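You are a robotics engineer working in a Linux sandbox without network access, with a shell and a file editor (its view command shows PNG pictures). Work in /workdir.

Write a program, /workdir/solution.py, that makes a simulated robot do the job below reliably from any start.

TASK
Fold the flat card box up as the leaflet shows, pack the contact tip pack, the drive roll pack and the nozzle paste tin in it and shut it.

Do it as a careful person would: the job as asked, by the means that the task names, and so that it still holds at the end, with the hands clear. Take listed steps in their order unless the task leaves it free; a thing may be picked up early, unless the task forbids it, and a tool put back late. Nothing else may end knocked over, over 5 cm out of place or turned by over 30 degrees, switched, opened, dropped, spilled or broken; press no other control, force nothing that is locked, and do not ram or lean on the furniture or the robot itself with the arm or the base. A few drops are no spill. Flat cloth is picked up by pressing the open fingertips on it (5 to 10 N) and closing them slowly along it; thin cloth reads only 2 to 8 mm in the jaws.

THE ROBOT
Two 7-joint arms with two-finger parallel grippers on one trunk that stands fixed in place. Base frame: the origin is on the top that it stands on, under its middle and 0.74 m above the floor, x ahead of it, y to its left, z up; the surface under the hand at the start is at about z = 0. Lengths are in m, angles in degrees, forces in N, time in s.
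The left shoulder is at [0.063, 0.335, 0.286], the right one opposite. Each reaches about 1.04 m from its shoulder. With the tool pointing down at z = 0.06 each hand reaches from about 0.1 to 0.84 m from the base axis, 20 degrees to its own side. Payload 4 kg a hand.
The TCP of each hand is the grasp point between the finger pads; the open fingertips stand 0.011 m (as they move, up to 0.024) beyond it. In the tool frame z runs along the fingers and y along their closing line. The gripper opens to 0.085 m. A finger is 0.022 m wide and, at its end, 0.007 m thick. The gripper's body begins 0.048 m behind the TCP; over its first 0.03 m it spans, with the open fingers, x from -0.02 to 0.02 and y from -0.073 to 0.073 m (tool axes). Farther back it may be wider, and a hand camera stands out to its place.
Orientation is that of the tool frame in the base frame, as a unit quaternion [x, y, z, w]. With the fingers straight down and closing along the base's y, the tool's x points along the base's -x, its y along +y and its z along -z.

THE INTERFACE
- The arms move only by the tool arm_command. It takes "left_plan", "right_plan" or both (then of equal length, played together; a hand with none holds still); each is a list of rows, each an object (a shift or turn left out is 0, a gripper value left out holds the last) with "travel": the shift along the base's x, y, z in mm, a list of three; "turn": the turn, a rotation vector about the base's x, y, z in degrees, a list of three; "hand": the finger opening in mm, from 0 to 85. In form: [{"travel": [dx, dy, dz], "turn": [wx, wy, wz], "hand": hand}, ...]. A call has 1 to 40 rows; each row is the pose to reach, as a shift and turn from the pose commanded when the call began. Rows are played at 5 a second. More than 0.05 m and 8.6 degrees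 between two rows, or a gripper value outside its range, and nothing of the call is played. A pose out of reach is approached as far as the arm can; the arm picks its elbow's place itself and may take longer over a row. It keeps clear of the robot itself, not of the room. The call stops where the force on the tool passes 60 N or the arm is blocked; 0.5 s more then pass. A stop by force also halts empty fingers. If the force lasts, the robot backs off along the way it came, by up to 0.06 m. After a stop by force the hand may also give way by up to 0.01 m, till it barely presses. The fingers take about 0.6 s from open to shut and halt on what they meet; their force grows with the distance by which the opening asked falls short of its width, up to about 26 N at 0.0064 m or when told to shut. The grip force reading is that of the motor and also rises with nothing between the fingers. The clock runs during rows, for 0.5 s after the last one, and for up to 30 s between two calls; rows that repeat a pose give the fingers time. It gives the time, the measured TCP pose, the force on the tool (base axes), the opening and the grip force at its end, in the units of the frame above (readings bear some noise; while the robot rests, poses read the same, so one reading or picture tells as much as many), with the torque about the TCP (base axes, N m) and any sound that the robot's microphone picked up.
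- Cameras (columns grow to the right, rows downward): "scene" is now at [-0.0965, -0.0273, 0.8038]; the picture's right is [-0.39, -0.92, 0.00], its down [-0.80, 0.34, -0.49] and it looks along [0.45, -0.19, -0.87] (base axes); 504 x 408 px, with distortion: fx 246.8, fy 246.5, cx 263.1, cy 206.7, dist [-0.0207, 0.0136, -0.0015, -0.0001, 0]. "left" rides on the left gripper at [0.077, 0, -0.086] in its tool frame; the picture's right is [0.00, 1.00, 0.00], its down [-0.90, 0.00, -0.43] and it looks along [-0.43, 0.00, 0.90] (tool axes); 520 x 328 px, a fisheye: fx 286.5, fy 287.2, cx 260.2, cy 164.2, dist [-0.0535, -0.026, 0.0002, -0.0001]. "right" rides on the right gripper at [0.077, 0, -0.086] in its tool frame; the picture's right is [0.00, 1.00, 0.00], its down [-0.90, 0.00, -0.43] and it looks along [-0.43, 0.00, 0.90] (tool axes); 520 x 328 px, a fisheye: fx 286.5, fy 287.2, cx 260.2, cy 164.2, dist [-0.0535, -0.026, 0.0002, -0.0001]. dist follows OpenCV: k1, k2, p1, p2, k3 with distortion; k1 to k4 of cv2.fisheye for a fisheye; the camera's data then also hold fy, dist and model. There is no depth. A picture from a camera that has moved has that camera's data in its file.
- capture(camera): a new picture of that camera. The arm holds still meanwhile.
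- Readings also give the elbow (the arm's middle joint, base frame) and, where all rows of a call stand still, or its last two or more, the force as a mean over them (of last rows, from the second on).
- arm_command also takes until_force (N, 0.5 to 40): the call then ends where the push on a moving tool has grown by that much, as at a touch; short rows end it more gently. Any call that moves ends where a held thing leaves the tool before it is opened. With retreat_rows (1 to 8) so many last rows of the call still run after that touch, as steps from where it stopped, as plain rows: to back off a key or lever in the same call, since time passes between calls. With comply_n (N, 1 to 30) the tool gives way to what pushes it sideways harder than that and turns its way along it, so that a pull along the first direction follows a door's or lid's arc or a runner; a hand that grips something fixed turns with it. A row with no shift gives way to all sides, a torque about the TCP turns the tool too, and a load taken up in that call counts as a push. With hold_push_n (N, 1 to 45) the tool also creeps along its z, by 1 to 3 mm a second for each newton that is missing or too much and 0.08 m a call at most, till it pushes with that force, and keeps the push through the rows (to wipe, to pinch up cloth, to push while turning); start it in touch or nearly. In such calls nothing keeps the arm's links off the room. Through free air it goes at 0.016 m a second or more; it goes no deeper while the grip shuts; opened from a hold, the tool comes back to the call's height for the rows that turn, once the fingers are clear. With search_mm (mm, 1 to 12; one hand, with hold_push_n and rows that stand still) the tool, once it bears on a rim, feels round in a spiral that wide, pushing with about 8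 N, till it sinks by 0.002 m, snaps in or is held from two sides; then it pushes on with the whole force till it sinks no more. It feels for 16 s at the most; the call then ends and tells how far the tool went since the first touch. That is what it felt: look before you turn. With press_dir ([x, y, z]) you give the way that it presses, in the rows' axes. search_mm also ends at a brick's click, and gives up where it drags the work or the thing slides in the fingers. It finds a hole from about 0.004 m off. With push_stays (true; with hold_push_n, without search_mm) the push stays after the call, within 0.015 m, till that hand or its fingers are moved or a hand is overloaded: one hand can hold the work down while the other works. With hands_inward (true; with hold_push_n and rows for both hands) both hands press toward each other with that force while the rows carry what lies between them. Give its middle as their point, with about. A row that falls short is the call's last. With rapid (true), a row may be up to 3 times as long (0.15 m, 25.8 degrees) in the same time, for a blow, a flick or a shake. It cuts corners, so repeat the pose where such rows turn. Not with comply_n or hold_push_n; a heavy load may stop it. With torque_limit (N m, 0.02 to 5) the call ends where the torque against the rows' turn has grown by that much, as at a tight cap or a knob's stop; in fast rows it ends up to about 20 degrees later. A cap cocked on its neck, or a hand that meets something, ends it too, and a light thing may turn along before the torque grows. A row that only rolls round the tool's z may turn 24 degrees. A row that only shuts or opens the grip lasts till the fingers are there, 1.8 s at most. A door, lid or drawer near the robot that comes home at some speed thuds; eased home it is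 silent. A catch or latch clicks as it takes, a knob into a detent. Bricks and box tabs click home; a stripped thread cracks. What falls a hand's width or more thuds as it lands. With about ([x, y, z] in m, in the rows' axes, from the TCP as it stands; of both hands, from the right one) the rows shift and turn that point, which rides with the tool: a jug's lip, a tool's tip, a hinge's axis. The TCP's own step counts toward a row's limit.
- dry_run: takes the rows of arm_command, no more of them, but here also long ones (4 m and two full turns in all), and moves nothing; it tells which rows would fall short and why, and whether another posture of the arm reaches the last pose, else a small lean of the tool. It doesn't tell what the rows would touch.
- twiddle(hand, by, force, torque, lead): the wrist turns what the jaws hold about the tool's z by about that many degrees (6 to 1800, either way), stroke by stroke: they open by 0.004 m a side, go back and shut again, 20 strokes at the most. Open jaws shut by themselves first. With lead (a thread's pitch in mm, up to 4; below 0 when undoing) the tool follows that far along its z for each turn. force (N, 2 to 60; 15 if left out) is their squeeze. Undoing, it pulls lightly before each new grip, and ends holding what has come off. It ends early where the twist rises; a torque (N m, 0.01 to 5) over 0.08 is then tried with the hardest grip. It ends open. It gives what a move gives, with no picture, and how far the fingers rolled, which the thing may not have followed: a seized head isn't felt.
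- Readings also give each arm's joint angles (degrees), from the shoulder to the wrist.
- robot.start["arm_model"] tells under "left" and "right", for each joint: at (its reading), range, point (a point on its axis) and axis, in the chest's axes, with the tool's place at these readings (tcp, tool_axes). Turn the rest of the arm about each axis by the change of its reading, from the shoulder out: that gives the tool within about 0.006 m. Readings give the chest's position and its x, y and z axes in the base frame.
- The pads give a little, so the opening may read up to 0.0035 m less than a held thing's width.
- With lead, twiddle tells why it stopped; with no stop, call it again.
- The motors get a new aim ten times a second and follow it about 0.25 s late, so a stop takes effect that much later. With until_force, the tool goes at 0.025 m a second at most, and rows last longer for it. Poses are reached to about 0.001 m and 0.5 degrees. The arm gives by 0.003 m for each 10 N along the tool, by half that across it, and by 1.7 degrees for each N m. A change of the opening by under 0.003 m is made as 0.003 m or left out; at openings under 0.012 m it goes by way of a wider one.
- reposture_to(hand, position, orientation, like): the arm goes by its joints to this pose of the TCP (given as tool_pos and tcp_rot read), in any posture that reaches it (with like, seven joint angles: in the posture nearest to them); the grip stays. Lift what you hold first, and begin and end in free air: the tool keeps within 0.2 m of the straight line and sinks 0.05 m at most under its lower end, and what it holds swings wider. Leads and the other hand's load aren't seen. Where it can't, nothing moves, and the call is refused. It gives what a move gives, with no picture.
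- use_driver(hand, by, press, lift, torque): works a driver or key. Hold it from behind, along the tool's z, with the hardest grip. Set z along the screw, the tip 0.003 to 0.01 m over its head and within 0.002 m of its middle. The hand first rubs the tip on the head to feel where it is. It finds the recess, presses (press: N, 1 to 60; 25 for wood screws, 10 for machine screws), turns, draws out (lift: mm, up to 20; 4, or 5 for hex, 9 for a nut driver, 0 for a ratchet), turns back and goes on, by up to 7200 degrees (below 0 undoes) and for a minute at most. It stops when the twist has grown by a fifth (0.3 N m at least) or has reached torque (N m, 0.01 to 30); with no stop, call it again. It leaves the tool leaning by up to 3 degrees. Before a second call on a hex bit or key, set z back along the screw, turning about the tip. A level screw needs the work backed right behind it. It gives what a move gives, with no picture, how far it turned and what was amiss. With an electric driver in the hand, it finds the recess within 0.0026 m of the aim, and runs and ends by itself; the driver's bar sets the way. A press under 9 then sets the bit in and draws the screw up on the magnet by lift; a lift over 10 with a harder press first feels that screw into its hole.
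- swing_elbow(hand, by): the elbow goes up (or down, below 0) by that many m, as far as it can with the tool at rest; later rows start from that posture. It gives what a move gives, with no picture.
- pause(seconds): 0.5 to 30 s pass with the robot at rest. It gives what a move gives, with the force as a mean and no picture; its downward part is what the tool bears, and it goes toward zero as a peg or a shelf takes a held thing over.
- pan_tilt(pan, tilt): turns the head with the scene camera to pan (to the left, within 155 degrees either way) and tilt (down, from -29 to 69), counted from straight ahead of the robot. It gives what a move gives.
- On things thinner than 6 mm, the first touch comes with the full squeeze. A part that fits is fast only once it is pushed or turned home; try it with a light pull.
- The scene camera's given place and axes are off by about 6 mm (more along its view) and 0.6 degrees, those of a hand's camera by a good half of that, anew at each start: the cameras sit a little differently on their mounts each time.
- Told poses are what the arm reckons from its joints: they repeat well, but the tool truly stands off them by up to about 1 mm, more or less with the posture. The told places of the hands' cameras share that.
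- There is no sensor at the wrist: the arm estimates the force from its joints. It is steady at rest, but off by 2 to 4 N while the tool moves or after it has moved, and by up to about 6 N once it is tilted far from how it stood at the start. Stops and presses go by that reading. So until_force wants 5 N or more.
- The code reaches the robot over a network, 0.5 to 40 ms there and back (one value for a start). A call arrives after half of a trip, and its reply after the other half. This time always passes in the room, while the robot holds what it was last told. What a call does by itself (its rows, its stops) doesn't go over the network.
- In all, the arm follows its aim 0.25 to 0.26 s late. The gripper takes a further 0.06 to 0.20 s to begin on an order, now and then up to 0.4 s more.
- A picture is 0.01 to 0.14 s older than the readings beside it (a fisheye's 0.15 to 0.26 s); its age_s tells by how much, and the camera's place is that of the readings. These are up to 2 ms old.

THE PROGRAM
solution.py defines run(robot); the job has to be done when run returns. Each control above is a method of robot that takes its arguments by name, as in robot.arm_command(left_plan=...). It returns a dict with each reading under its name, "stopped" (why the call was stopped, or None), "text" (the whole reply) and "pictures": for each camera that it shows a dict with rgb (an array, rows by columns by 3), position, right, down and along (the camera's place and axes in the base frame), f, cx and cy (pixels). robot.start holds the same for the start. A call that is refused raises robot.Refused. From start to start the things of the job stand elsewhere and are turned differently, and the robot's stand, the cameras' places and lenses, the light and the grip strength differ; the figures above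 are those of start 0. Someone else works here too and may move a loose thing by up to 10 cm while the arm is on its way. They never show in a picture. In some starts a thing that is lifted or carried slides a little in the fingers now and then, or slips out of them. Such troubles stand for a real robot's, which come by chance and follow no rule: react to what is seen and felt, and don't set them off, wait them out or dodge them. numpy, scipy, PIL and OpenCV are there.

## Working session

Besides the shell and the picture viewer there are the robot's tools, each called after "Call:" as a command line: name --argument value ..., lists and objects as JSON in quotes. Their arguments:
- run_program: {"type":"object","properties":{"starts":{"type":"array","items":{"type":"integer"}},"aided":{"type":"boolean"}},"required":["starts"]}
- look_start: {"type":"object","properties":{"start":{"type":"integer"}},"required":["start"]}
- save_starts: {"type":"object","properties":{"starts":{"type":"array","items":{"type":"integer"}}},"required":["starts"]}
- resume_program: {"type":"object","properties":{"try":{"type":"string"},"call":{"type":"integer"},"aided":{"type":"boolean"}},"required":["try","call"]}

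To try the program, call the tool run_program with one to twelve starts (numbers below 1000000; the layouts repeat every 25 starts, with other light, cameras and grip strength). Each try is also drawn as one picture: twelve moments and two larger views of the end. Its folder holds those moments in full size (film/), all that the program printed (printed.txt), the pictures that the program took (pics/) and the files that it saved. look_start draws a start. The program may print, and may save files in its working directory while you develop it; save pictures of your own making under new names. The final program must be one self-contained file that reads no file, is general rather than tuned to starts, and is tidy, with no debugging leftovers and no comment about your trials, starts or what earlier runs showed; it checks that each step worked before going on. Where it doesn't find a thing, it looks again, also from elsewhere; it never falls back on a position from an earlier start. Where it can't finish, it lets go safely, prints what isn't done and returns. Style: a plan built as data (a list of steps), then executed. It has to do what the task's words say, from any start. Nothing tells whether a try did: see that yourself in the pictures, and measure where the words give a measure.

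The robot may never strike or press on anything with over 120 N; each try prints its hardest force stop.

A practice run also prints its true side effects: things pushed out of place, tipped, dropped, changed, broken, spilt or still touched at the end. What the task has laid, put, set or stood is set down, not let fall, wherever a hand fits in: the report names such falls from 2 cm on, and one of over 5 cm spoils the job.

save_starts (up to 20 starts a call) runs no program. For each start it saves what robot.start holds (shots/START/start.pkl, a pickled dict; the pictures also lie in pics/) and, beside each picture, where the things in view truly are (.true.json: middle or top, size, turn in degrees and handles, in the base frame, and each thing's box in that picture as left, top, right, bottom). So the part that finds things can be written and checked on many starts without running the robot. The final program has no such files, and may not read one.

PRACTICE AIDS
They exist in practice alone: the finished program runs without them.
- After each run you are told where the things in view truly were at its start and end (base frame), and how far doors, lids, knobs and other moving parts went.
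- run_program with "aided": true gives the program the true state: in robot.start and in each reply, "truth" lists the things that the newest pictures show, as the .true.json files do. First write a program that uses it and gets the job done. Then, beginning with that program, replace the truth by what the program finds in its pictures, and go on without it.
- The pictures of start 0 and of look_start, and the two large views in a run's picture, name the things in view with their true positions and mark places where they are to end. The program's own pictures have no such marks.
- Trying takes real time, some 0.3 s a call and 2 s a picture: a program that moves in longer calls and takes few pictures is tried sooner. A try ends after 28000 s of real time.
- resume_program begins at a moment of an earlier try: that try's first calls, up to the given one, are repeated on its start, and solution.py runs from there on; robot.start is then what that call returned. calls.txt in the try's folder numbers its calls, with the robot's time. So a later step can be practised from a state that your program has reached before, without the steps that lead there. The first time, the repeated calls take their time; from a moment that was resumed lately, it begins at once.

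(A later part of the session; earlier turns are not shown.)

```bash
cd /workdir; for d in runs/094_*; do echo "== $d $(grep -c '^Done' $d/log.txt) $(grep -E '^   lock' $d/log.txt | awk '{print $2"/"$3"/"$NF}' | tr '\n' ' ') | $(grep 'peek home' $d/log.txt | cut -c12-70)"; done; tail -n 12 runs/094_start133/log.txt | cut -c1-220; cat src/i_steps.py
```

```text
== runs/094_start125 19 8.5/9.7/2  |  Lwing=92 Rwing=102 back=90 flap=88 lid=92 [ 0.8 -1.8 -0.6]
== runs/094_start126 16 8.5/9.6/2  |  Lwing=92 Rwing=93 back=90 flap=88 lid=93 [0.6 0.2 8.8] [ 1
== runs/094_start127 16 8.5/9.5/0 7.5/9.5/2  |  Lwing=92 Rwing=93 back=90 flap=90 lid=91 [ 1.  -0.8  1.9] 
== runs/094_start128 16 8.5/9.6/2  |  Lwing=92 Rwing=92 back=90 flap=89 lid=91 [ 2.3 -1.  -0.1] 
== runs/094_start129 16 8.5/9.2/0 7.5/9.7/0 7/9.7/2  |  Lwing=93 Rwing=93 back=90 flap=89 lid=91 [1.8 2.1 0.4] [ 1
== runs/094_start130 16 8.5/9.6/2  |  Lwing=93 Rwing=93 back=90 flap=90 lid=90 [ 0.5 -1.2 -0.2] 
== runs/094_start133 16 8.5/9.6/2  |  Lwing=93 Rwing=94 back=90 flap=90 lid=90 [ 0.1 -0.1 -1.2] 
== runs/094_start134 16 8.5/9.5/0 7.5/9.5/2  |  Lwing=93 Rwing=93 back=90 flap=89 lid=91 [0.2 0.8 1.1] [ 0
== runs/094_start136 16 8.5/9.6/0 7.5/9.6/2  |  Lwing=92 Rwing=94 back=90 flap=90 lid=91 [ 1.1 -1.9 -1.8] 
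== runs/094_start137 16 8.5/9.6/2  |  Lwing=93 Rwing=93 back=89 flap=87 lid=93 [0.5 0.7 6.2] [-2
== runs/094_start140 16 8.5/9.6/0 7.5/9.6/2  |  Lwing=92 Rwing=94 back=90 lid=91 [-1.   1.4 -1.1] [-0.9  1
== runs/094_start143 16 8.5/9.6/0 7.5/9.6/2  |  Lwing=92 Rwing=92 back=90 flap=90 lid=91 [2.2 0.6 1.6] [ 1
choice shut the lid and tuck it in 0.73 right [  0.  299.6  23.1] [ 0.4  0.  -0.9] hold [  0. -81.  54.] [ 0.   0.4 -0.9]
  look 60 t995 1x1 m0.98 sd0.8 err [-0.1  0.8] -0.1
  peek lifted Lwing=93 Rwing=94 back=55 flap=69 lid=31 [-2.8  0.4  9.4] [ 0.2  0.  -0.7]
  peek slid Lwing=93 Rwing=94 back=53 flap=69 lid=32 [-3.   0.5  9.3] [ 0.7 -0.8  2.8]
  peek swung Lwing=93 Rwing=94 back=90 flap=69 lid=38 [-3.   0.2  9.1] [ 0.9 -0.5 -0.4]
  peek over Lwing=93 Rwing=94 back=90 flap=69 lid=52 [-2.9  0.4  9.5] [ 1.8 -0.3  0.3]
  peek tucked Lwing=93 Rwing=94 back=90 flap=98 lid=62 [-1.7  0.5  2.5] [-0.6  0.   1.2]
  peek in Lwing=93 Rwing=94 back=90 flap=102 lid=78 [-2.4  1.4  1.6] [ 0.6 -0.3  5.5]
  peek let go Lwing=93 Rwing=94 back=90 flap=97 lid=80 [-0.1 -0.1 -1.2] [1.5 0.1 2.2]
  peek home Lwing=93 Rwing=94 back=90 flap=90 lid=90 [ 0.1 -0.1 -1.2] [ 0.5 -0.3  3.2]
  look 61 t1033 1x1 m0.98 sd0.8 err [-0.2  0.6] 0.0 back 90(88) c185 lid 93(90) c50 flap 73(89)! c-1?
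Done: shut the lid and tuck it in 1033.0 cpu 61
# ---------------------------------------------------------------- the steps

FLOOR_SPOTS = (-50, -25, 0, 25, 50)
LID_FOOTING = np.array([(-50, 150, 0), (50, 150, 0), (-50, 265, 0), (50, 265, 0)], float)


class Fold:
    """A step that folds part of the box with one hand while the other holds the box down."""
    press = 34
    result, accepted = {}, {}

    def __init__(self):
        self.jobs = {}

    def job(self, shape, scene):
        key = frozenset(shape.items())
        if key not in self.jobs:
            self.jobs[key] = self.make_job(shape)
        return self.jobs[key]

    def crowding(self, scene):
        return {name for name, frame in scene.items.items() if apart(frame, scene.box)[0] < 420}

    def perform(self, cell, choice):
        cell.take_hold(choice, self.press)
        try:
            self.act(cell, choice, choice.work)
        finally:
            cell.let_go()
            cell.eyes.doubt(shift=3, yaw=1.5, expected=self.result)

    def set_ajar(self, cell, choice, creases, crease, length, lift, enough):
        """Tips a panel up till it is seen to stand far enough off the table; the last of the creases is its own."""
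        for _ in range(4):
            angles = {name: cell.scene.angles.get(name, 0) for name in creases}
            angle = sum(angles.values())
            if angle >= enough:
                return
            tip_up(cell.rig, choice.work.hand, Stroke(choice.work, cell.scene.box), crease, length, angle * (angle > 5), lift)
            cell.let_go()
            cell.eyes.doubt(shift=3, yaw=1.5, expected={**angles, creases[-1]: enough + 8})
            cell.take_hold(choice, self.press)
        raise Trouble("the finger keeps slipping off the card's edge")

    def is_done(self, cell):
        cell.inspect(self.accepted)
        return all(low <= cell.scene.angles.get(name, 0) <= high for name, (low, high) in self.accepted.items())


class RaiseSide(Fold):
    def __init__(self, sx):
        super().__init__()
        self.panel, self.ears = ("side", sx), [("ear", sx, sy) for sy in (1, -1)]
        self.result = {self.panel: 90, **dict.fromkeys(self.ears, -38)}
        self.accepted = {self.panel: (84, 102)}

    def __str__(self):
        return f"raise the {'right' if self.panel[1] > 0 else 'left'} side"

    def make_job(self, shape):
        states = [{**shape, self.panel: side, **dict.fromkeys(self.ears, ear)}
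                  for side, ear in ((10, 0), (25, 0), (45, 0), (90, 0), (115, 0), (140, 0), (155, -60), (120, -30), (90, -30))]
        return Job(lifting_ways(self.panel, WALL_HEIGHT, (0, -30, 30), [(10, 35), (-22, 22), (30, 80)]),
                   holding_ways(FLOOR_SPOTS, (-30, 0, 30), states), states)

    def act(self, cell, choice, work):
        self.set_ajar(cell, choice, [self.panel], 0, WALL_HEIGHT, 70, 20)
        fold_over(cell.rig, work.hand, Stroke(work, cell.scene.box), WALL_HEIGHT, 159, 5)


class FoldEar(Fold):
    def __init__(self, sx, sy):
        super().__init__()
        self.panel = ("ear", sx, sy)
        self.result, self.accepted = {self.panel: 90}, {self.panel: (80, 115)}

    def __str__(self):
        return f"fold the {'right' if self.panel[1] > 0 else 'left'} {'back' if self.panel[2] > 0 else 'front'} ear in"

    def make_job(self, shape):
        states = [{**shape, self.panel: angle} for angle in (-28, 0, 45, 90, 130, 170)]
        return Job(ear_ways(*self.panel[1:]), holding_ways(FLOOR_SPOTS, (-45, 0, 45), states), states)

    def act(self, cell, choice, work):
        fold_ear(cell.rig, work.hand, work, cell.scene.box)


class RollFront(Fold):
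    result = {"front": 89.5, "top": 81.5, "inner": 97.5}
    accepted = {"front": (84, 96)}

    def __str__(self):
        return "roll the front wall over the ears and lock it"

    def make_job(self, shape):
        states = [{**shape, "front": front, "top": top, "inner": top} for front, top in ((0, 6), (12, 15), (45, 10), (90, 0), (90, 25), (90, 45), (90, 70))]
        keys = [(60, 70), (-20, 85), (68, 24, 24), (0, 58, 24), (-5, 20, -13), (-3, 85)]
        return Job(lifting_ways("front", -INNER_EDGE - WALL_Y, (0, -15, 15), keys, 50),
                   holding_ways((-25, 0, 25), (0, 25, 45), states), states)

    def act(self, cell, choice, work):
        front, top, inner = [cell.scene.angles.get(name, 0) for name in self.result]
        curled = front >= 32 and top + inner > 80
        if front < 32:
            self.set_ajar(cell, choice, list(self.result), -INNER_EDGE - WALL_Y - 55, 55, 84, 30)
            swing_front(cell.rig, work.hand, Stroke(work, cell.scene.box))
        if not curled:
            iron_top(cell.rig, work.hand, Stroke(work, cell.scene.box))
        lock_front(cell.rig, work.hand, Stroke(work, cell.scene.box), CATCH if curled else GATHER)

    def is_done(self, cell):
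        if cell.rig.clicks < 2:
            cell.inspect(self.result)
        elif super().is_done(cell):
            cell.eyes.lock({**dict.fromkeys(cell.shape, 90), **self.result})
            return True
        return False


class CreaseBack(Fold):
    result = {"back": 6, "lid": 9, "flap": 42}
    accepted = {"flap": (20, 75)}
    raised = False

    def __str__(self):
        return "fold the back wall up and lay the lid back"

    def make_job(self, shape):
        creases = ((0, 0), (14, 56), (52, 39), (90, 22), (55, 18))
        states = [{**shape, "back": back, "lid": lid, "flap": 90 - back - lid} for back, lid in creases + ((7, 9), (0, 26), (30, 15))]
        keys = [tuple(lid_point(back, lid, FLAP_Y - LID_Y) + (-4, 22)) for back, lid in creases]
        return Job(lifting_ways("back", FLAP_Y + TUCK - WALL_Y, (0, -25, 25), keys, 50),
                   holding_ways((-25, 0, 25), (-25, 0, 25), states), states, LID_FOOTING)

    def act(self, cell, choice, work):
        raise_back(cell.rig, work.hand, PadStroke(work, cell.scene.box))
        self.raised = True

    def is_done(self, cell):
        return self.raised and super().is_done(cell)


class FoldLidEdge(Fold):
    """Folds a wing or the flap, with the lid pressed flat."""

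    def __init__(self, name, panel, slides, overfold, rest, accepted):
        super().__init__()
        self.panel, self.name, self.slides, self.overfold = panel, name, slides, overfold
        self.result, self.accepted = {panel: rest}, {panel: accepted}

    def __str__(self):
        return self.name

    def make_job(self, shape):
        states = [{**shape, "back": 0, "lid": 0, self.panel: angle} for angle in np.linspace(15, self.overfold, 5)]
        return Job(lifting_ways(self.panel, TUCK, self.slides, [(10, 30), (-22, 18), (30, 80)]),
                   holding_ways(FLOOR_SPOTS, (170, 185, 200, 220), states), states, LID_FOOTING)

    def act(self, cell, choice, work):
        self.set_ajar(cell, choice, [self.panel], 0, TUCK, 70, 20)
        fold_over(cell.rig, work.hand, Stroke(work, cell.scene.box), TUCK, self.overfold, 5)


class ShutLid(Fold):
    press = 9
    result = {"back": 89, "lid": 92, "flap": 87}
    accepted = {"back": (84, 96), "lid": (85, 100)}

    def __str__(self):
        return "shut the lid and tuck it in"

    def make_job(self, shape):
        creases = ((7, 9), (30, 25), (50, 35), (72, 40), (90, 90))
        return Job(pushing_ways(), tucking_ways(), [{**shape, "back": back, "lid": lid} for back, lid in creases])

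    def act(self, cell, choice, work):
        shut_lid(cell.rig, work.hand, Stroke(work, cell.scene.box), Stroke(choice.hold, cell.scene.box))
        cell.rig.nudge(work.hand, 60 * Z)


class Carry:
    """A step that takes an item from one place to another."""
    result = {}

    def __init__(self, name):
        self.name = name

    def perform(self, cell, choice):
        pick, place = choice.work, choice.work.detail["place"]
        self.pick_up(cell, pick)
        try:
            cell.rig.nudge(pick.hand, 80 * Z, carrying=True)
            cell.go(place)
            self.deliver(cell, place)
        except Trouble:
            if self.is_held(cell.rig, pick):
                self.put_back(cell, pick)
            raise

    def put_back(self, cell, pick):
        with suppress(Trouble):
            cell.go(pick)
        cell.rig.nudge(pick.hand, -cell.rig.aim[pick.hand][2, 3] * Z, step=6, until_force=6)
        cell.rig.grip(pick.hand, pick.opening)

    @staticmethod
    def is_held(rig, way):
        return abs(rig.opening(way.hand) - way.detail["width"]) < 8

    def pick_up(self, cell, pick):
        rig = cell.rig
        cell.go(pick)
        rig.grip(pick.hand, pick.opening)
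        above, down = cell.eyes.watch_item(self.name, pick.hand, within=25) @ pick.poses
        rig.move(pick.hand, above, shifted(down, 30 * Z))
        rig.move(pick.hand, down, step=8, until_force=8)
        if rig.aim[pick.hand][2, 3] < down[2, 3] + 5:
            rig.grip(pick.hand, 0)
        del cell.scene.items[self.name]
        if not self.is_held(rig, pick):
            rig.grip(pick.hand, pick.opening)
            raise Trouble(f"the fingers did not close on the {self.name}")

    def set_down(self, cell, place, leeway):
        rig, hand, (above, down) = cell.rig, place.hand, cell.scene.box @ place.poses
        rig.move(hand, above, carrying=True)
        if self.is_held(rig, place):
            rig.move(hand, shifted(down, -1.5 * Z), step=6, until_force=6)
        if not self.is_held(rig, place):
            raise Trouble(f"the {self.name} slipped out of the fingers")
        if rig.aim[hand][2, 3] > down[2, 3] + leeway:
            raise Trouble(f"the {self.name} met something on its way down")
        log('   placed', rig.opening(hand), rig.force(hand), rig.measured(hand)[:3, 3] - down[:3, 3])
        rig.grip(hand, place.opening)
        rig.move(hand, above)


class Pack(Carry):
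    def __init__(self, name, slot):
        super().__init__(name)
        self.slot = pose([*slot, CARD], turn(Z, 90))

    def __str__(self):
        return f"pack the {self.name}"

    def job(self, shape, scene):
        return PackingJob(self.name, [(self.slot, 0)], [(1, lean) for lean in (0, -12, 12, -24, 24)], shape, scene)

    def crowding(self, scene):
        return {name for name, frame in scene.items.items() if apart(frame, scene.items[self.name])[0] < 100}

    def deliver(self, cell, place):
        cell.eyes.watch_box([place.hand], within=12)
        self.set_down(cell, place, 24)
        cell.packed[self.name] = place.detail["item"]
        cell.eyes.doubt(shift=2, yaw=1)

    def is_done(self, cell):
        way = None
        for _ in range(3 if self.name in cell.packed else 0):
            found = cell.eyes.item_in_box(self.name)
            if found is not None:
                log('   in box', found[:2, 3], round(yaw_of(found)))
                cell.packed[self.name] = found
                return True
            way = cell.view(cell.scene.box[:3, 3], 270, unlike=way)
        cell.packed.pop(self.name, None)
        return False


class SetAside(Carry):
    """Moves an item that leaves too little room for other work, or that lies too awkwardly to be packed."""

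    def __str__(self):
        return f"set the {self.name} aside"

    def crowding(self, scene):
        return set()

    def job(self, shape, scene):
        spots = bench_points(scene, 60)
        spots = spots[(scene.inset(spots) > 70) & (scene.distance(spots + 20 * Z) > 90) & (norm(spots - scene.box[:3, 3]) > 500)]
        axes = scene.items[self.name][:3, :3]
        places = [(np.linalg.inv(scene.box) @ pose(spot, axes), norm(spot - scene.items[self.name][:3, 3]) / 2000) for spot in spots]
        job = PackingJob(self.name, places, list(product((0, 1), (0, -20, 20, -38, 38))), shape, scene)
        job.moves_with_box = False
        return job

    def deliver(self, cell, place):
        self.set_down(cell, place, 8)
        cell.scene.items[self.name] = cell.scene.box @ place.detail["item"]

    def is_done(self, cell):
        return self.name in cell.scene.items


def make_plan():
    """The stages in the leaflet's order. The steps of one stage may be done in any order."""
    return [
        [RaiseSide(sx) for sx in (1, -1)],
        [FoldEar(sx, sy) for sx in (1, -1) for sy in (1, -1)],
        [RollFront()],
        [FoldLidEdge("bend the lid's flap up as a handle", "flap", (0, -25, 25), 94, 48, (36, 80))],
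        [CreaseBack()],
        [FoldLidEdge("fold the lid's right wing", ("wing", 1), (20, 0), 161, 92, (86, 105)),
         FoldLidEdge("fold the lid's left wing", ("wing", -1), (-20, 0), 161, 92, (86, 105)),
         FoldLidEdge("fold the lid's flap", "flap", (0, -25, 25), 120, 65, (58, 76))],
        [Pack("contact tip pack", (-30, -25))],
        [Pack("drive roll pack", (30, -18))],
        [Pack("nozzle paste tin", (-24, 41))],
        [ShutLid()]]


def next_step(cell, plan, unmoved):
    """The step to do now and how. Items that leave no room for it are first set aside, each once at the most."""
    while True:
        crowding = plan[0][0].crowding(cell.scene) & unmoved
        step, choice = cell.prepare(plan[0], plan[1] if len(plan) > 1 else [], bool(crowding))
        if choice.work:
            return step, choice
        if crowding:
            plan.insert(0, [SetAside(name) for name in sorted(crowding)])
            unmoved -= crowding
        elif isinstance(step, SetAside):
            del plan[0]
        else:
            cell.eyes.forget()
            raise Trouble(f"the hands cannot get into place to {step}")


MOST_ATTEMPTS = 9


def execute(cell, plan):
    """Works through the plan, taking each step out of it once it is seen to be done."""
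    attempts, step, choice, unmoved = 0, None, None, set(ITEMS)
    while plan and attempts <= MOST_ATTEMPTS:
        save_state(cell, plan)
        try:
            cell.take_stock()
            if step in plan[0] and step.is_done(cell):
                print(f"Done: {step}", cell.rig.reading['clock'], cpu())
                cell.shape.update(step.result)
                plan[0].remove(step)
                plan[:], attempts = [stage for stage in plan if stage], 0
                continue
            if attempts < MOST_ATTEMPTS:
                if step in plan[0]:
                    print(f"Once more: {step}")
                    choice.shun()
                step, choice = next_step(cell, plan, unmoved)
                step.perform(cell, choice)
        except Trouble as trouble:
            print(f"Setback: {trouble}")
            cell.let_go()
        attempts += 1


def run(robot):
    cell, plan = Cell(robot), make_plan()
    execute(cell, plan)
    with suppress(Trouble):
        cell.stand_clear()
    for stage in plan:
        for step in stage:
            print(f"Not done: {step}")
```

```bash
cd /workdir && cp -r src src_v3 && grep -n -E "\b(log|log_[a-z]+|peek|cpu|short|save_state|MOCK|VERBOSE)\b" src/*.py | cut -c1-210; wc -l src/*.py; which pyflakes pylint flake8 ruff; python3 -c "import pyflakes" 
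```

```text
src/d_plan.py:316:        """The route in strides so short that the tool keeps near the straight line of each."""
src/e_rig.py:43:        log_reply(self, reply)
src/e_rig.py:121:            log_bear(self, hand, further, force)
src/e_rig.py:160:            log('   by rows', hand)
src/e_rig.py:164:        log_stride(self, hand, joints)
src/f1_view.py:3:TABLE_WARMTH, CARD_WARMTH = -0.235, 0.43     # log of red over blue, against neutral grey
src/f1_view.py:28:        red, green, blue = np.moveaxis(np.log(cv2.GaussianBlur(self.rgb, (0, 0), 0.7) + 2), -1, 0)
src/f2_outline.py:208:        log_fit(self, match, change)
src/f3_eyes.py:25:        log_picture(self, camera, reply)
src/f3_eyes.py:118:        log_leads(self, leads, fit)
src/f3_eyes.py:119:        log_box(self, f'{len(boxes)}x{len(fits)//len(boxes)}')
src/f3_eyes.py:146:        log_items(self, found)
src/f3_eyes.py:154:                log('   gone', name)
src/g_ops.py:109:    log('   tip up',round(first),'off',round(off,1),'table',round(stroke.frame[2,3],1),'top force',round(rig.force(hand)@radials[-1],1))
src/g_ops.py:124:    log('   overfold',rig.force(hand),(rig.measured(hand)-on_face(angle)[0])[:3,3]@stroke.frame[:3,:3])
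src/g_ops.py:198:    peek('ironed',('front','top','inner','side'))
src/g_ops.py:209:    peek('squeezed',('front','top','inner','side'))
src/g_ops.py:216:        log('   lock', opening, round(rig.opening(hand), 1), rig.force(hand), rig.clicks)
src/g_ops.py:236:    peek('gripped')
src/g_ops.py:241:    peek('upright')
src/g_ops.py:287:    peek('lifted')
src/g_ops.py:289:    peek('slid')
src/g_ops.py:291:    peek('swung')
src/g_ops.py:293:    peek('over')
src/g_ops.py:297:    peek('tucked')
src/g_ops.py:299:    peek('in')
src/g_ops.py:301:    peek('let go')
src/g_ops.py:303:    peek('home')
src/h_cell.py:120:                log('   inspect', short(name))
src/h_cell.py:134:        log('slide', way.hand, round(way.merit, 2), unapply(self.scene.box, goal[:3, 3])[:2], round(wrap(yaw_of(goal) - yaw_of(self.scene.box))), 'pinch' if pinch else 'DRAG')
src/h_cell.py:163:        log('choice', step, round(choice.merit, 2), choice.work.hand, choice.work.poses[1][:3, 3], choice.work.poses[1][:3, 2], *(['hold', choice.hold.poses[1][:3, 3], choice.hold.poses[1][:3,
src/i_steps.py:233:        log('   placed', rig.opening(hand), rig.force(hand), rig.measured(hand)[:3, 3] - down[:3, 3])
src/i_steps.py:263:                log('   in box', found[:2, 3], round(yaw_of(found)))
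src/i_steps.py:338:        save_state(cell, plan)
src/i_steps.py:342:                print(f"Done: {step}", cell.rig.reading['clock'], cpu())
   143 src/a_geometry.py
   103 src/b_arm.py
   140 src/c_world.py
   327 src/d_plan.py
   166 src/e_rig.py
   215 src/f1_view.py
   214 src/f2_outline.py
   189 src/f3_eyes.py
   359 src/g_ops.py
   183 src/h_cell.py
   366 src/i_steps.py
  2405 totalwhich: no pyflakes in (/usr/local/sbin:/usr/local/bin:/usr/sbin:/usr/bin:/sbin:/bin)
which: no pylint in (/usr/local/sbin:/usr/local/bin:/usr/sbin:/usr/bin:/sbin:/bin)
which: no flake8 in (/usr/local/sbin:/usr/local/bin:/usr/sbin:/usr/bin:/sbin:/bin)
which: no ruff in (/usr/local/sbin:/usr/local/bin:/usr/sbin:/usr/bin:/sbin:/bin)
Traceback (most recent call last):
  File "<string>", line 1, in <module>
    import pyflakes
ModuleNotFoundError: No module named 'pyflakes'
```

```bash
cd /workdir && cat src/a_geometry.py src/b_arm.py src/c_world.py
```

```text
"""Fold a flat mailer box, pack three spares in it and shut it.

Lengths are in mm and angles in degrees. A pose is a 4x4 matrix; that of a hand has its origin
at the tip of the shut fingers. The box frame lies under the middle of the box's floor, with y
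toward the lid.
"""
import re
from contextlib import suppress
from dataclasses import dataclass, field, replace
from functools import cached_property
from itertools import compress, product

import cv2
import numpy as np
from scipy import linalg, ndimage, optimize
from scipy.spatial.transform import Rotation

X, Y, Z = np.eye(3)
HANDS = ("left", "right")
OTHER = {"left": "right", "right": "left"}


class Trouble(Exception):
    """A step did not go as it should."""


class OutOfReach(Trouble):
    """The robot would not go all the way."""


class NoRoute(Trouble):
    """No way through free air was found."""


# ---------------------------------------------------------------- geometry

def vec(*values):
    return np.array(values, float)


def norm(v):
    return np.sqrt(np.einsum("...i,...i", v, v))


def unit(v):
    return v / norm(v)[..., None]


def cos_sin(angle):
    return np.cos(np.radians(angle)), np.sin(np.radians(angle))


def turn(axis, angle):
    return cv2.Rodrigues(unit(axis) * np.radians(angle))[0]


def pose(place, axes=np.eye(3)):
    result = np.eye(4)
    result[:3, :3], result[:3, 3] = axes, place
    return result


def flat_pose(x, y, yaw):
    return pose([x, y, 0], turn(Z, yaw))


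def yaw_of(frame):
    return np.degrees(np.arctan2(frame[1, 0], frame[0, 0]))


def wrap(angle):
    return (angle + 180) % 360 - 180


def apply(frame, points):
    return points @ frame[:3, :3].T + frame[:3, 3]


def unapply(frame, points):
    return (points - frame[:3, 3]) @ frame[:3, :3]


def about(point, axis, angle):
    rotation = turn(axis, angle)
    return pose(point - rotation @ point, rotation)


def shifted(frame, shift):
    return pose(shift) @ frame


def upright(camera_side, toward=X, lean=0):
    """Axes of a hand that points down, with its wrist leaning `toward` a level direction."""
    return turn(np.cross(Z, toward), lean) @ np.column_stack([camera_side, np.cross(-Z, camera_side), -Z])


def between(first, last, share):
    spin = Rotation.from_matrix(last[:3, :3] @ first[:3, :3].T).as_rotvec()
    return pose(first[:3, 3] + share * (last[:3, 3] - first[:3, 3]),
                Rotation.from_rotvec(share * spin).as_matrix() @ first[:3, :3])


def apart(first, last):
    """Distance and angle between two poses."""
    cosine = (np.trace(last[:3, :3] @ first[:3, :3].T) - 1) / 2
    return np.linalg.norm(last[:3, 3] - first[:3, 3]), np.degrees(np.arccos(np.clip(cosine, -1, 1)))


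def placed(frames, points):
    """The points [m, 3] in each of the frames [n, 4, 4]."""
    return points @ np.swapaxes(frames[:, :3, :3], 1, 2) + frames[:, None, :3, 3]


def grid_frames(origin, xs, ys, yaws):
    """The origin, shifted and turned about itself in all combinations."""
    x, y, yaw = np.meshgrid(xs, ys, np.radians(yaws), indexing="ij")
    frames = np.tile(np.eye(4), x.shape + (1, 1))
    frames[..., :3, :3], frames[..., 0, 3], frames[..., 1, 3] = spin_matrix(yaw, 0, 1), x, y
    return origin @ frames


def spin_matrix(angle, i, j):
    """Rotations from one axis toward another, by angles in radians."""
    result = np.zeros(np.shape(angle) + (3, 3))
    result[..., 3 - i - j, 3 - i - j] = 1
    result[..., i, i] = result[..., j, j] = np.cos(angle)
    result[..., j, i] = np.sin(angle)
    result[..., i, j] = -np.sin(angle)
    return result


def block_distance(points, frame, half):
    beyond = np.abs(unapply(frame, points)) - half
    largest = np.maximum(np.maximum(beyond[..., 0], beyond[..., 1]), beyond[..., 2])
    return norm(np.maximum(beyond, 0)) + np.minimum(largest, 0)


def rod_distance(points, start, end, radius):
    along, offset = end - start, points - start
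    share = np.clip(offset @ along / (along @ along), 0, 1)
    return norm(offset - share[..., None] * along) - radius


# ---------------------------------------------------------------- the arms

SHOULDER = {"left": vec(60, 330, 285.8), "right": vec(60, -330, 285.8)}
JOINT_SIGN = {"left": vec(-1, 1, 1, 1, 1, 1, 1), "right": vec(1, 1, -1, 1, -1, 1, -1)}
JOINT_LOW = vec(-175, -126, -175, 2, -175, -117, -175)
JOINT_HIGH = vec(175, 126, 175, 145, 175, 117, 175)
UPPER_ARM, FOREARM, WRIST_TO_TIP, TCP_TO_TIP = 420.8, 314.3, 333.5, 24.0
SWIVELS = vec(0, -15, 15, -30, 30, -50, 50)
ARM_RADIUS = 50
LENS_PLACE, LENS_AXIS = vec(77, 0, -110), vec(-0.43, 0, 0.9)

# Balls that cover the hand: x, y, distance behind the tip, radius, share of the opening added to y.
HAND_BALLS = np.array(
    [(0, side * y, back, radius, side * share) for side in (-1, 1) for y, back, radius, share in
     ((3.5, 10, 10, .5), (4, 29, 12, .5), (12, 52, 18, .5), (40, 84, 24, .13), (32, 108, 26, .15))]
    + [(0, 0, 85, 24, 0), (0, 0, 135, 41, 0), (-38, 0, 127, 24, 0), (78, 0, 124, 25, 0), (57, -24, 178, 30, 0),
       (57, 24, 178, 30, 0), (0, 0, 185, 47, 0), (0, 0, 235, 48, 0), (0, 0, 285, 50, 0), (0, 0, 333, 54, 0)])
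BALL_RADII = np.r_[HAND_BALLS[:, 3], np.full(9, ARM_RADIUS)]


def tip_retreat(opening):
    """How far the fingertips draw back along the hand as they open."""
    return 57.15 * (0.9947 - np.sqrt(1 - (opening / 114.3 - 0.103) ** 2))


def swing(first, second):
    """Rotation about z by one angle and then about y by another, in radians."""
    return spin_matrix(first, 0, 1) @ spin_matrix(second, 2, 0)


def forward(hand, joints):
    """Hand poses and elbows for joint angles."""
    q = np.moveaxis(np.radians(joints * JOINT_SIGN[hand]), -1, 0)
    upper = swing(q[0], q[1])
    fore = upper @ swing(q[2], q[3])
    tool = fore @ swing(q[4], q[5]) @ spin_matrix(q[6], 0, 1) * vec(-1, -1, 1)
    elbow = SHOULDER[hand] + UPPER_ARM * upper[..., 2]
    poses = np.zeros(tool.shape[:-2] + (4, 4))
    poses[..., :3, :3], poses[..., 3, 3] = tool, 1
    poses[..., :3, 3] = elbow + FOREARM * fore[..., 2] + WRIST_TO_TIP * tool[..., 2]
    return poses, elbow


def inverse(hand, poses, swivels=SWIVELS):
    """Joint angles [..., swivel, wrist flip, 7], elbows [..., swivel, 3] and the reach to spare."""
    reach = poses[..., None, :3, 3] - WRIST_TO_TIP * poses[..., None, :3, 2] - SHOULDER[hand]
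    length = np.linalg.norm(reach, axis=-1, keepdims=True)
    line, span = reach / length, np.clip(length, 120, UPPER_ARM + FOREARM - 0.5)
    along = (UPPER_ARM ** 2 - FOREARM ** 2 + span ** 2) / (2 * span)
    up = unit(Z - line * line[..., 2:])
    cosine, sine = cos_sin(swivels[:, None])
    upper = along * line + np.sqrt(UPPER_ARM ** 2 - along ** 2) * (cosine * up + sine * np.cross(line, up))
    ahead = np.where((upper[..., :2] * line[..., :2]).sum(-1) < 0, -1, 1)
    q1 = np.arctan2(ahead * upper[..., 1], ahead * upper[..., 0])
    q2 = ahead * np.arccos(np.clip(upper[..., 2] / UPPER_ARM, -1, 1))
    frame = swing(q1, q2)
    fore = np.einsum("...ji,...j->...i", frame, unit(span * line - upper))
    q3, q4 = np.arctan2(fore[..., 1], fore[..., 0]), np.arccos(np.clip(fore[..., 2], -1, 1))
    rest = np.swapaxes(frame @ swing(q3, q4), -1, -2) @ (poses[..., None, :3, :3] * vec(-1, -1, 1))
    joints = [np.stack([q1, q2, q3, q4, np.arctan2(flip * rest[..., 1, 2], flip * rest[..., 0, 2]),
                        flip * np.arccos(np.clip(rest[..., 2, 2], -1, 1)),
                        np.arctan2(flip * rest[..., 2, 1], -flip * rest[..., 2, 0])], -1) for flip in (1, -1)]
    return (np.degrees(np.stack(joints, -2)) * JOINT_SIGN[hand], SHOULDER[hand] + upper,
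            UPPER_ARM + FOREARM - length[..., 0, 0])


def nearest_posture(hand, target, joints):
    options = inverse(hand, target, np.arange(-120, 121, 2.))[0].reshape(-1, 7)
    return options[np.argmin(((options - joints) ** 2).sum(-1))]


def compliance(hand, joints):
    """How far the fingertips give under a force, as a matrix in mm for each N."""
    poses = forward(hand, np.vstack([joints, joints + 0.01 * np.eye(7)]))[0]
    levers, axes = (poses[1:, :3, 3] - poses[0, :3, 3]) / np.radians(0.01), poses[0, :3, :3]
    return 0.95e-6 * levers.T @ levers + axes @ np.diag([0.18, 0.18, 0.32]) @ axes.T


def hand_balls(poses, opening):
    local = np.stack(np.broadcast_arrays(
        HAND_BALLS[:, 0], HAND_BALLS[:, 1] + HAND_BALLS[:, 4] * np.asarray(opening)[..., None], -HAND_BALLS[:, 2]), -1)
    return local @ np.swapaxes(poses[..., :3, :3], -1, -2) + poses[..., None, :3, 3]


def arm_balls(hand, poses, elbow):
    wrist = poses[..., :3, 3] - WRIST_TO_TIP * poses[..., :3, 2]
    return np.stack([elbow + share * (wrist - elbow) for share in (.8, .6, .4, .2, 0)]
                    + [elbow + share * (SHOULDER[hand] - elbow) for share in (.17, .34, .5, .67)], -2)


def body_balls(hand, joints, opening):
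    poses, elbow = forward(hand, joints)
    return np.concatenate([hand_balls(poses, opening), arm_balls(hand, poses, elbow)], -2)


def body_gap(first, second):
    """Clearance between each of some bodies [n, balls, 3] and each of some others [m, balls, 3]."""
    a, b = first.reshape(-1, 3), second.reshape(-1, 3)
    gaps = np.sqrt(np.maximum((a * a).sum(1)[:, None] + (b * b).sum(1) - 2 * a @ b.T, 0))
    gaps = gaps.reshape(first.shape[:2] + second.shape[:2]) - BALL_RADII
    return (gaps.min(3) - BALL_RADII[:, None]).min(1)


# ---------------------------------------------------------------- the box and the room

CARD = 3.0
SIDE_X, EAR_Y, WALL_Y, WALL_HEIGHT, WALL_TOP = 86.5, 73.3, 76.6, 53.0, 7.0
LID_Y, FLAP_Y, WING_X, TUCK = 129.6, 273.0, 82.0, 45.0
INNER_EDGE, TAB = -188.0, 3.0


@dataclass
class Panel:
    parent: str
    hinge: np.ndarray    # a point of the crease, in the flat blank
    out: np.ndarray      # from the crease toward the free edge
    outline: np.ndarray


def blank_panels():
    def panel(parent, hinge, out, outline):
        return Panel(parent, vec(*hinge, CARD / 2), out, np.array([(*point, CARD / 2) for point in outline], float))

    def both_halves(half):
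        return half + [(-x, y) for x, y in reversed(half)]

    top, inner, edge = -WALL_Y - WALL_HEIGHT, -WALL_Y - WALL_HEIGHT - WALL_TOP, SIDE_X + WALL_HEIGHT
    panels = {
        "floor": panel(None, (0, 0), X, both_halves([(SIDE_X, -WALL_Y), (SIDE_X, WALL_Y)])),
        "front": panel("floor", (0, -WALL_Y), -Y, both_halves([(88, top), (88, -WALL_Y)])),
        "top": panel("front", (0, top), -Y, both_halves([(83.2, inner), (83.2, top)])),
        "inner": panel("top", (0, inner), -Y, both_halves([(80.3, INNER_EDGE), (83.2, inner)])),
        "back": panel("floor", (0, WALL_Y), Y, both_halves([(88, WALL_Y), (88, LID_Y)])),
        "lid": panel("back", (0, LID_Y), Y, both_halves([(WING_X, LID_Y), (WING_X, FLAP_Y)])),
        "flap": panel("lid", (0, FLAP_Y), Y, both_halves([(77.6, FLAP_Y), (65.5, FLAP_Y + TUCK)]))}
    for sx in (1, -1):
        panels["side", sx] = panel("floor", (sx * SIDE_X, 0), sx * X, [
            (sx * SIDE_X, -EAR_Y), (sx * edge, -EAR_Y), (sx * edge, EAR_Y), (sx * SIDE_X, EAR_Y)])
        for sy in (1, -1):
            panels["ear", sx, sy] = panel(("side", sx), (sx * SIDE_X, sy * EAR_Y), sy * Y, [
                (sx * x, sy * y) for x, y in ((89.5, EAR_Y), (137.7, EAR_Y), (137.7, 113.5), (128, 132.7), (89.5, 132.7))])
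        panels["wing", sx] = panel("lid", (sx * WING_X, 200), sx * X, [
            (sx * x, y) for x, y in ((82, 135), (97, 141.5), (113, 159), (127, 185), (127, 248.5), (82, 267))])
    return panels


def slab_planes(outline):
    """The faces of a convex panel as outward normals and offsets, repeated to a fixed number."""
    normals = unit(np.cross(np.roll(outline, -1, 0) - outline, Z))
    normals *= np.sign(((outline - outline.mean(0)) * normals).sum(1))[:, None]
    return np.resize(np.vstack([(*Z, CARD), (*-Z, 0), np.column_stack([normals, (normals * outline).sum(1)])]), (8, 4))


PANELS = blank_panels()
PANEL_PLANES = np.array([slab_planes(panel.outline) for panel in PANELS.values()])


def panel_frames(angles):
    """For each panel, what takes a point of the flat blank to its place in the box frame."""
    frames = {None: np.eye(4)}
    for name, panel in PANELS.items():
        frames[name] = frames[panel.parent] @ about(panel.hinge, np.cross(panel.out, Z), angles.get(name, 0))
    return frames


def panel_blocks(angles):
    frames, blocks = panel_frames(angles), []
    for name, panel in PANELS.items():
        low, high = panel.outline.min(0), panel.outline.max(0)
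        blocks.append((frames[name] @ pose((low + high) / 2), (high - low + CARD * Z) / 2))
    return blocks


def card_points(angles, spacing=14):
    """Points along the outlines of all panels, in the box frame."""
    frames, points = panel_frames(angles), []
    for name, panel in PANELS.items():
        for a, b in zip(panel.outline, np.roll(panel.outline, -1, 0)):
            points.append(apply(frames[name], np.linspace(a, b, int(np.linalg.norm(b - a) / spacing) + 1, endpoint=False)))
    return np.vstack(points)


LEAFLET_FACE = np.array([(-210, -96.5, 0), (210, -96.5, 0), (210, 56, 265), (-210, 56, 265)], float)
LEAFLET_PLANES = np.array([(1, 0, 0, 210), (-1, 0, 0, 210), (0, 0, 1, 266), (0, -1, 0, 96.5), (0, 1, 0, 96.5),
                           (0, -0.867, 0.499, 84), (0, 0.989, 0.151, 97)])
TRUNK_RODS = [(vec(0, 0, -50), vec(0, 0, 40), 56), (vec(-15, 0, 100), vec(-170, 0, 780), 37),
              (vec(-170, 0, 800), vec(-97, 0, 800), 90)] + [(top * vec(1, 1, 0), top, 52) for top in SHOULDER.values()]
TRUNK_BALLS = np.array([(*point, radius) for start, end, radius in TRUNK_RODS[:2] + TRUNK_RODS[3:] + [(vec(0, 0, 85), vec(70, 0, 85), 32)]
                        for point in np.linspace(start, end, int(norm(end - start) / 30) + 1) if point[2] > 20])
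TRUNK_PLATE = (pose([-25, 0, 85]), vec(120, 32, 16))


@dataclass
class Scene:
    """What is known of the bench and the things on it."""
    bench: np.ndarray = None         # its frame, with y toward the back wall
    bench_half: np.ndarray = None
    leaflet: np.ndarray = None
    box: np.ndarray = None
    angles: dict = field(default_factory=dict)
    items: dict = field(default_factory=dict)

    def inset(self, points):
        """How far inside the bench's edges the points are."""
        local = np.abs(unapply(self.bench, points))
        return np.minimum(self.bench_half[0] - local[..., 0], self.bench_half[1] - local[..., 1])

    def distance(self, points, card=False):
        """From the points to the trunk, the back wall, the leaflet and the items. Flat card slides under the trunk."""
        gaps = [rod_distance(points, *rod) for rod in TRUNK_RODS] + [block_distance(points, *TRUNK_PLATE)]
        if card:
            gaps = [np.where(points[..., 2] < CARD, 99, np.min(gaps, 0))]
        rail = np.interp(points[..., 2], (140, 190, 260, 310), (8, 45, 45, 8))
        gaps.append(self.bench_half[1] - rail - unapply(self.bench, points)[..., 1])
        local = unapply(self.leaflet, points)
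        gaps.append(np.max([local @ plane[:3] - plane[3] for plane in LEAFLET_PLANES], 0))
        gaps += [ITEMS[name].distance(points, frame) for name, frame in self.items.items()]
        return np.min(gaps, 0)

    def box_distance(self, points):
        local = unapply(self.box, points)
        return np.min([block_distance(local, *block) for block in panel_blocks(self.angles)], 0)


@dataclass
class Item:
    size: np.ndarray
    tint: tuple    # weights of warmth and greenness, and the least that their sum is on its coloured parts
    round: bool = False
    bright_from: float = 0    # below this height it mirrors the table

    def distance(self, points, frame):
        if self.round:
            local = unapply(frame, points)
            return np.maximum(norm(local[..., :2]) - self.size[0] / 2, local[..., 2] - self.size[2])
        return block_distance(points, frame, self.size * vec(.5, .5, 1))


ITEMS = {"contact tip pack": Item(vec(62, 42, 18), (-1, -1, 0.62)),
         "drive roll pack": Item(vec(75, 40, 18), (-0.1, 1, 0.18)),
         "nozzle paste tin": Item(vec(50, 50, 19), (0.05, -1, 0.13), True, 12)}
```

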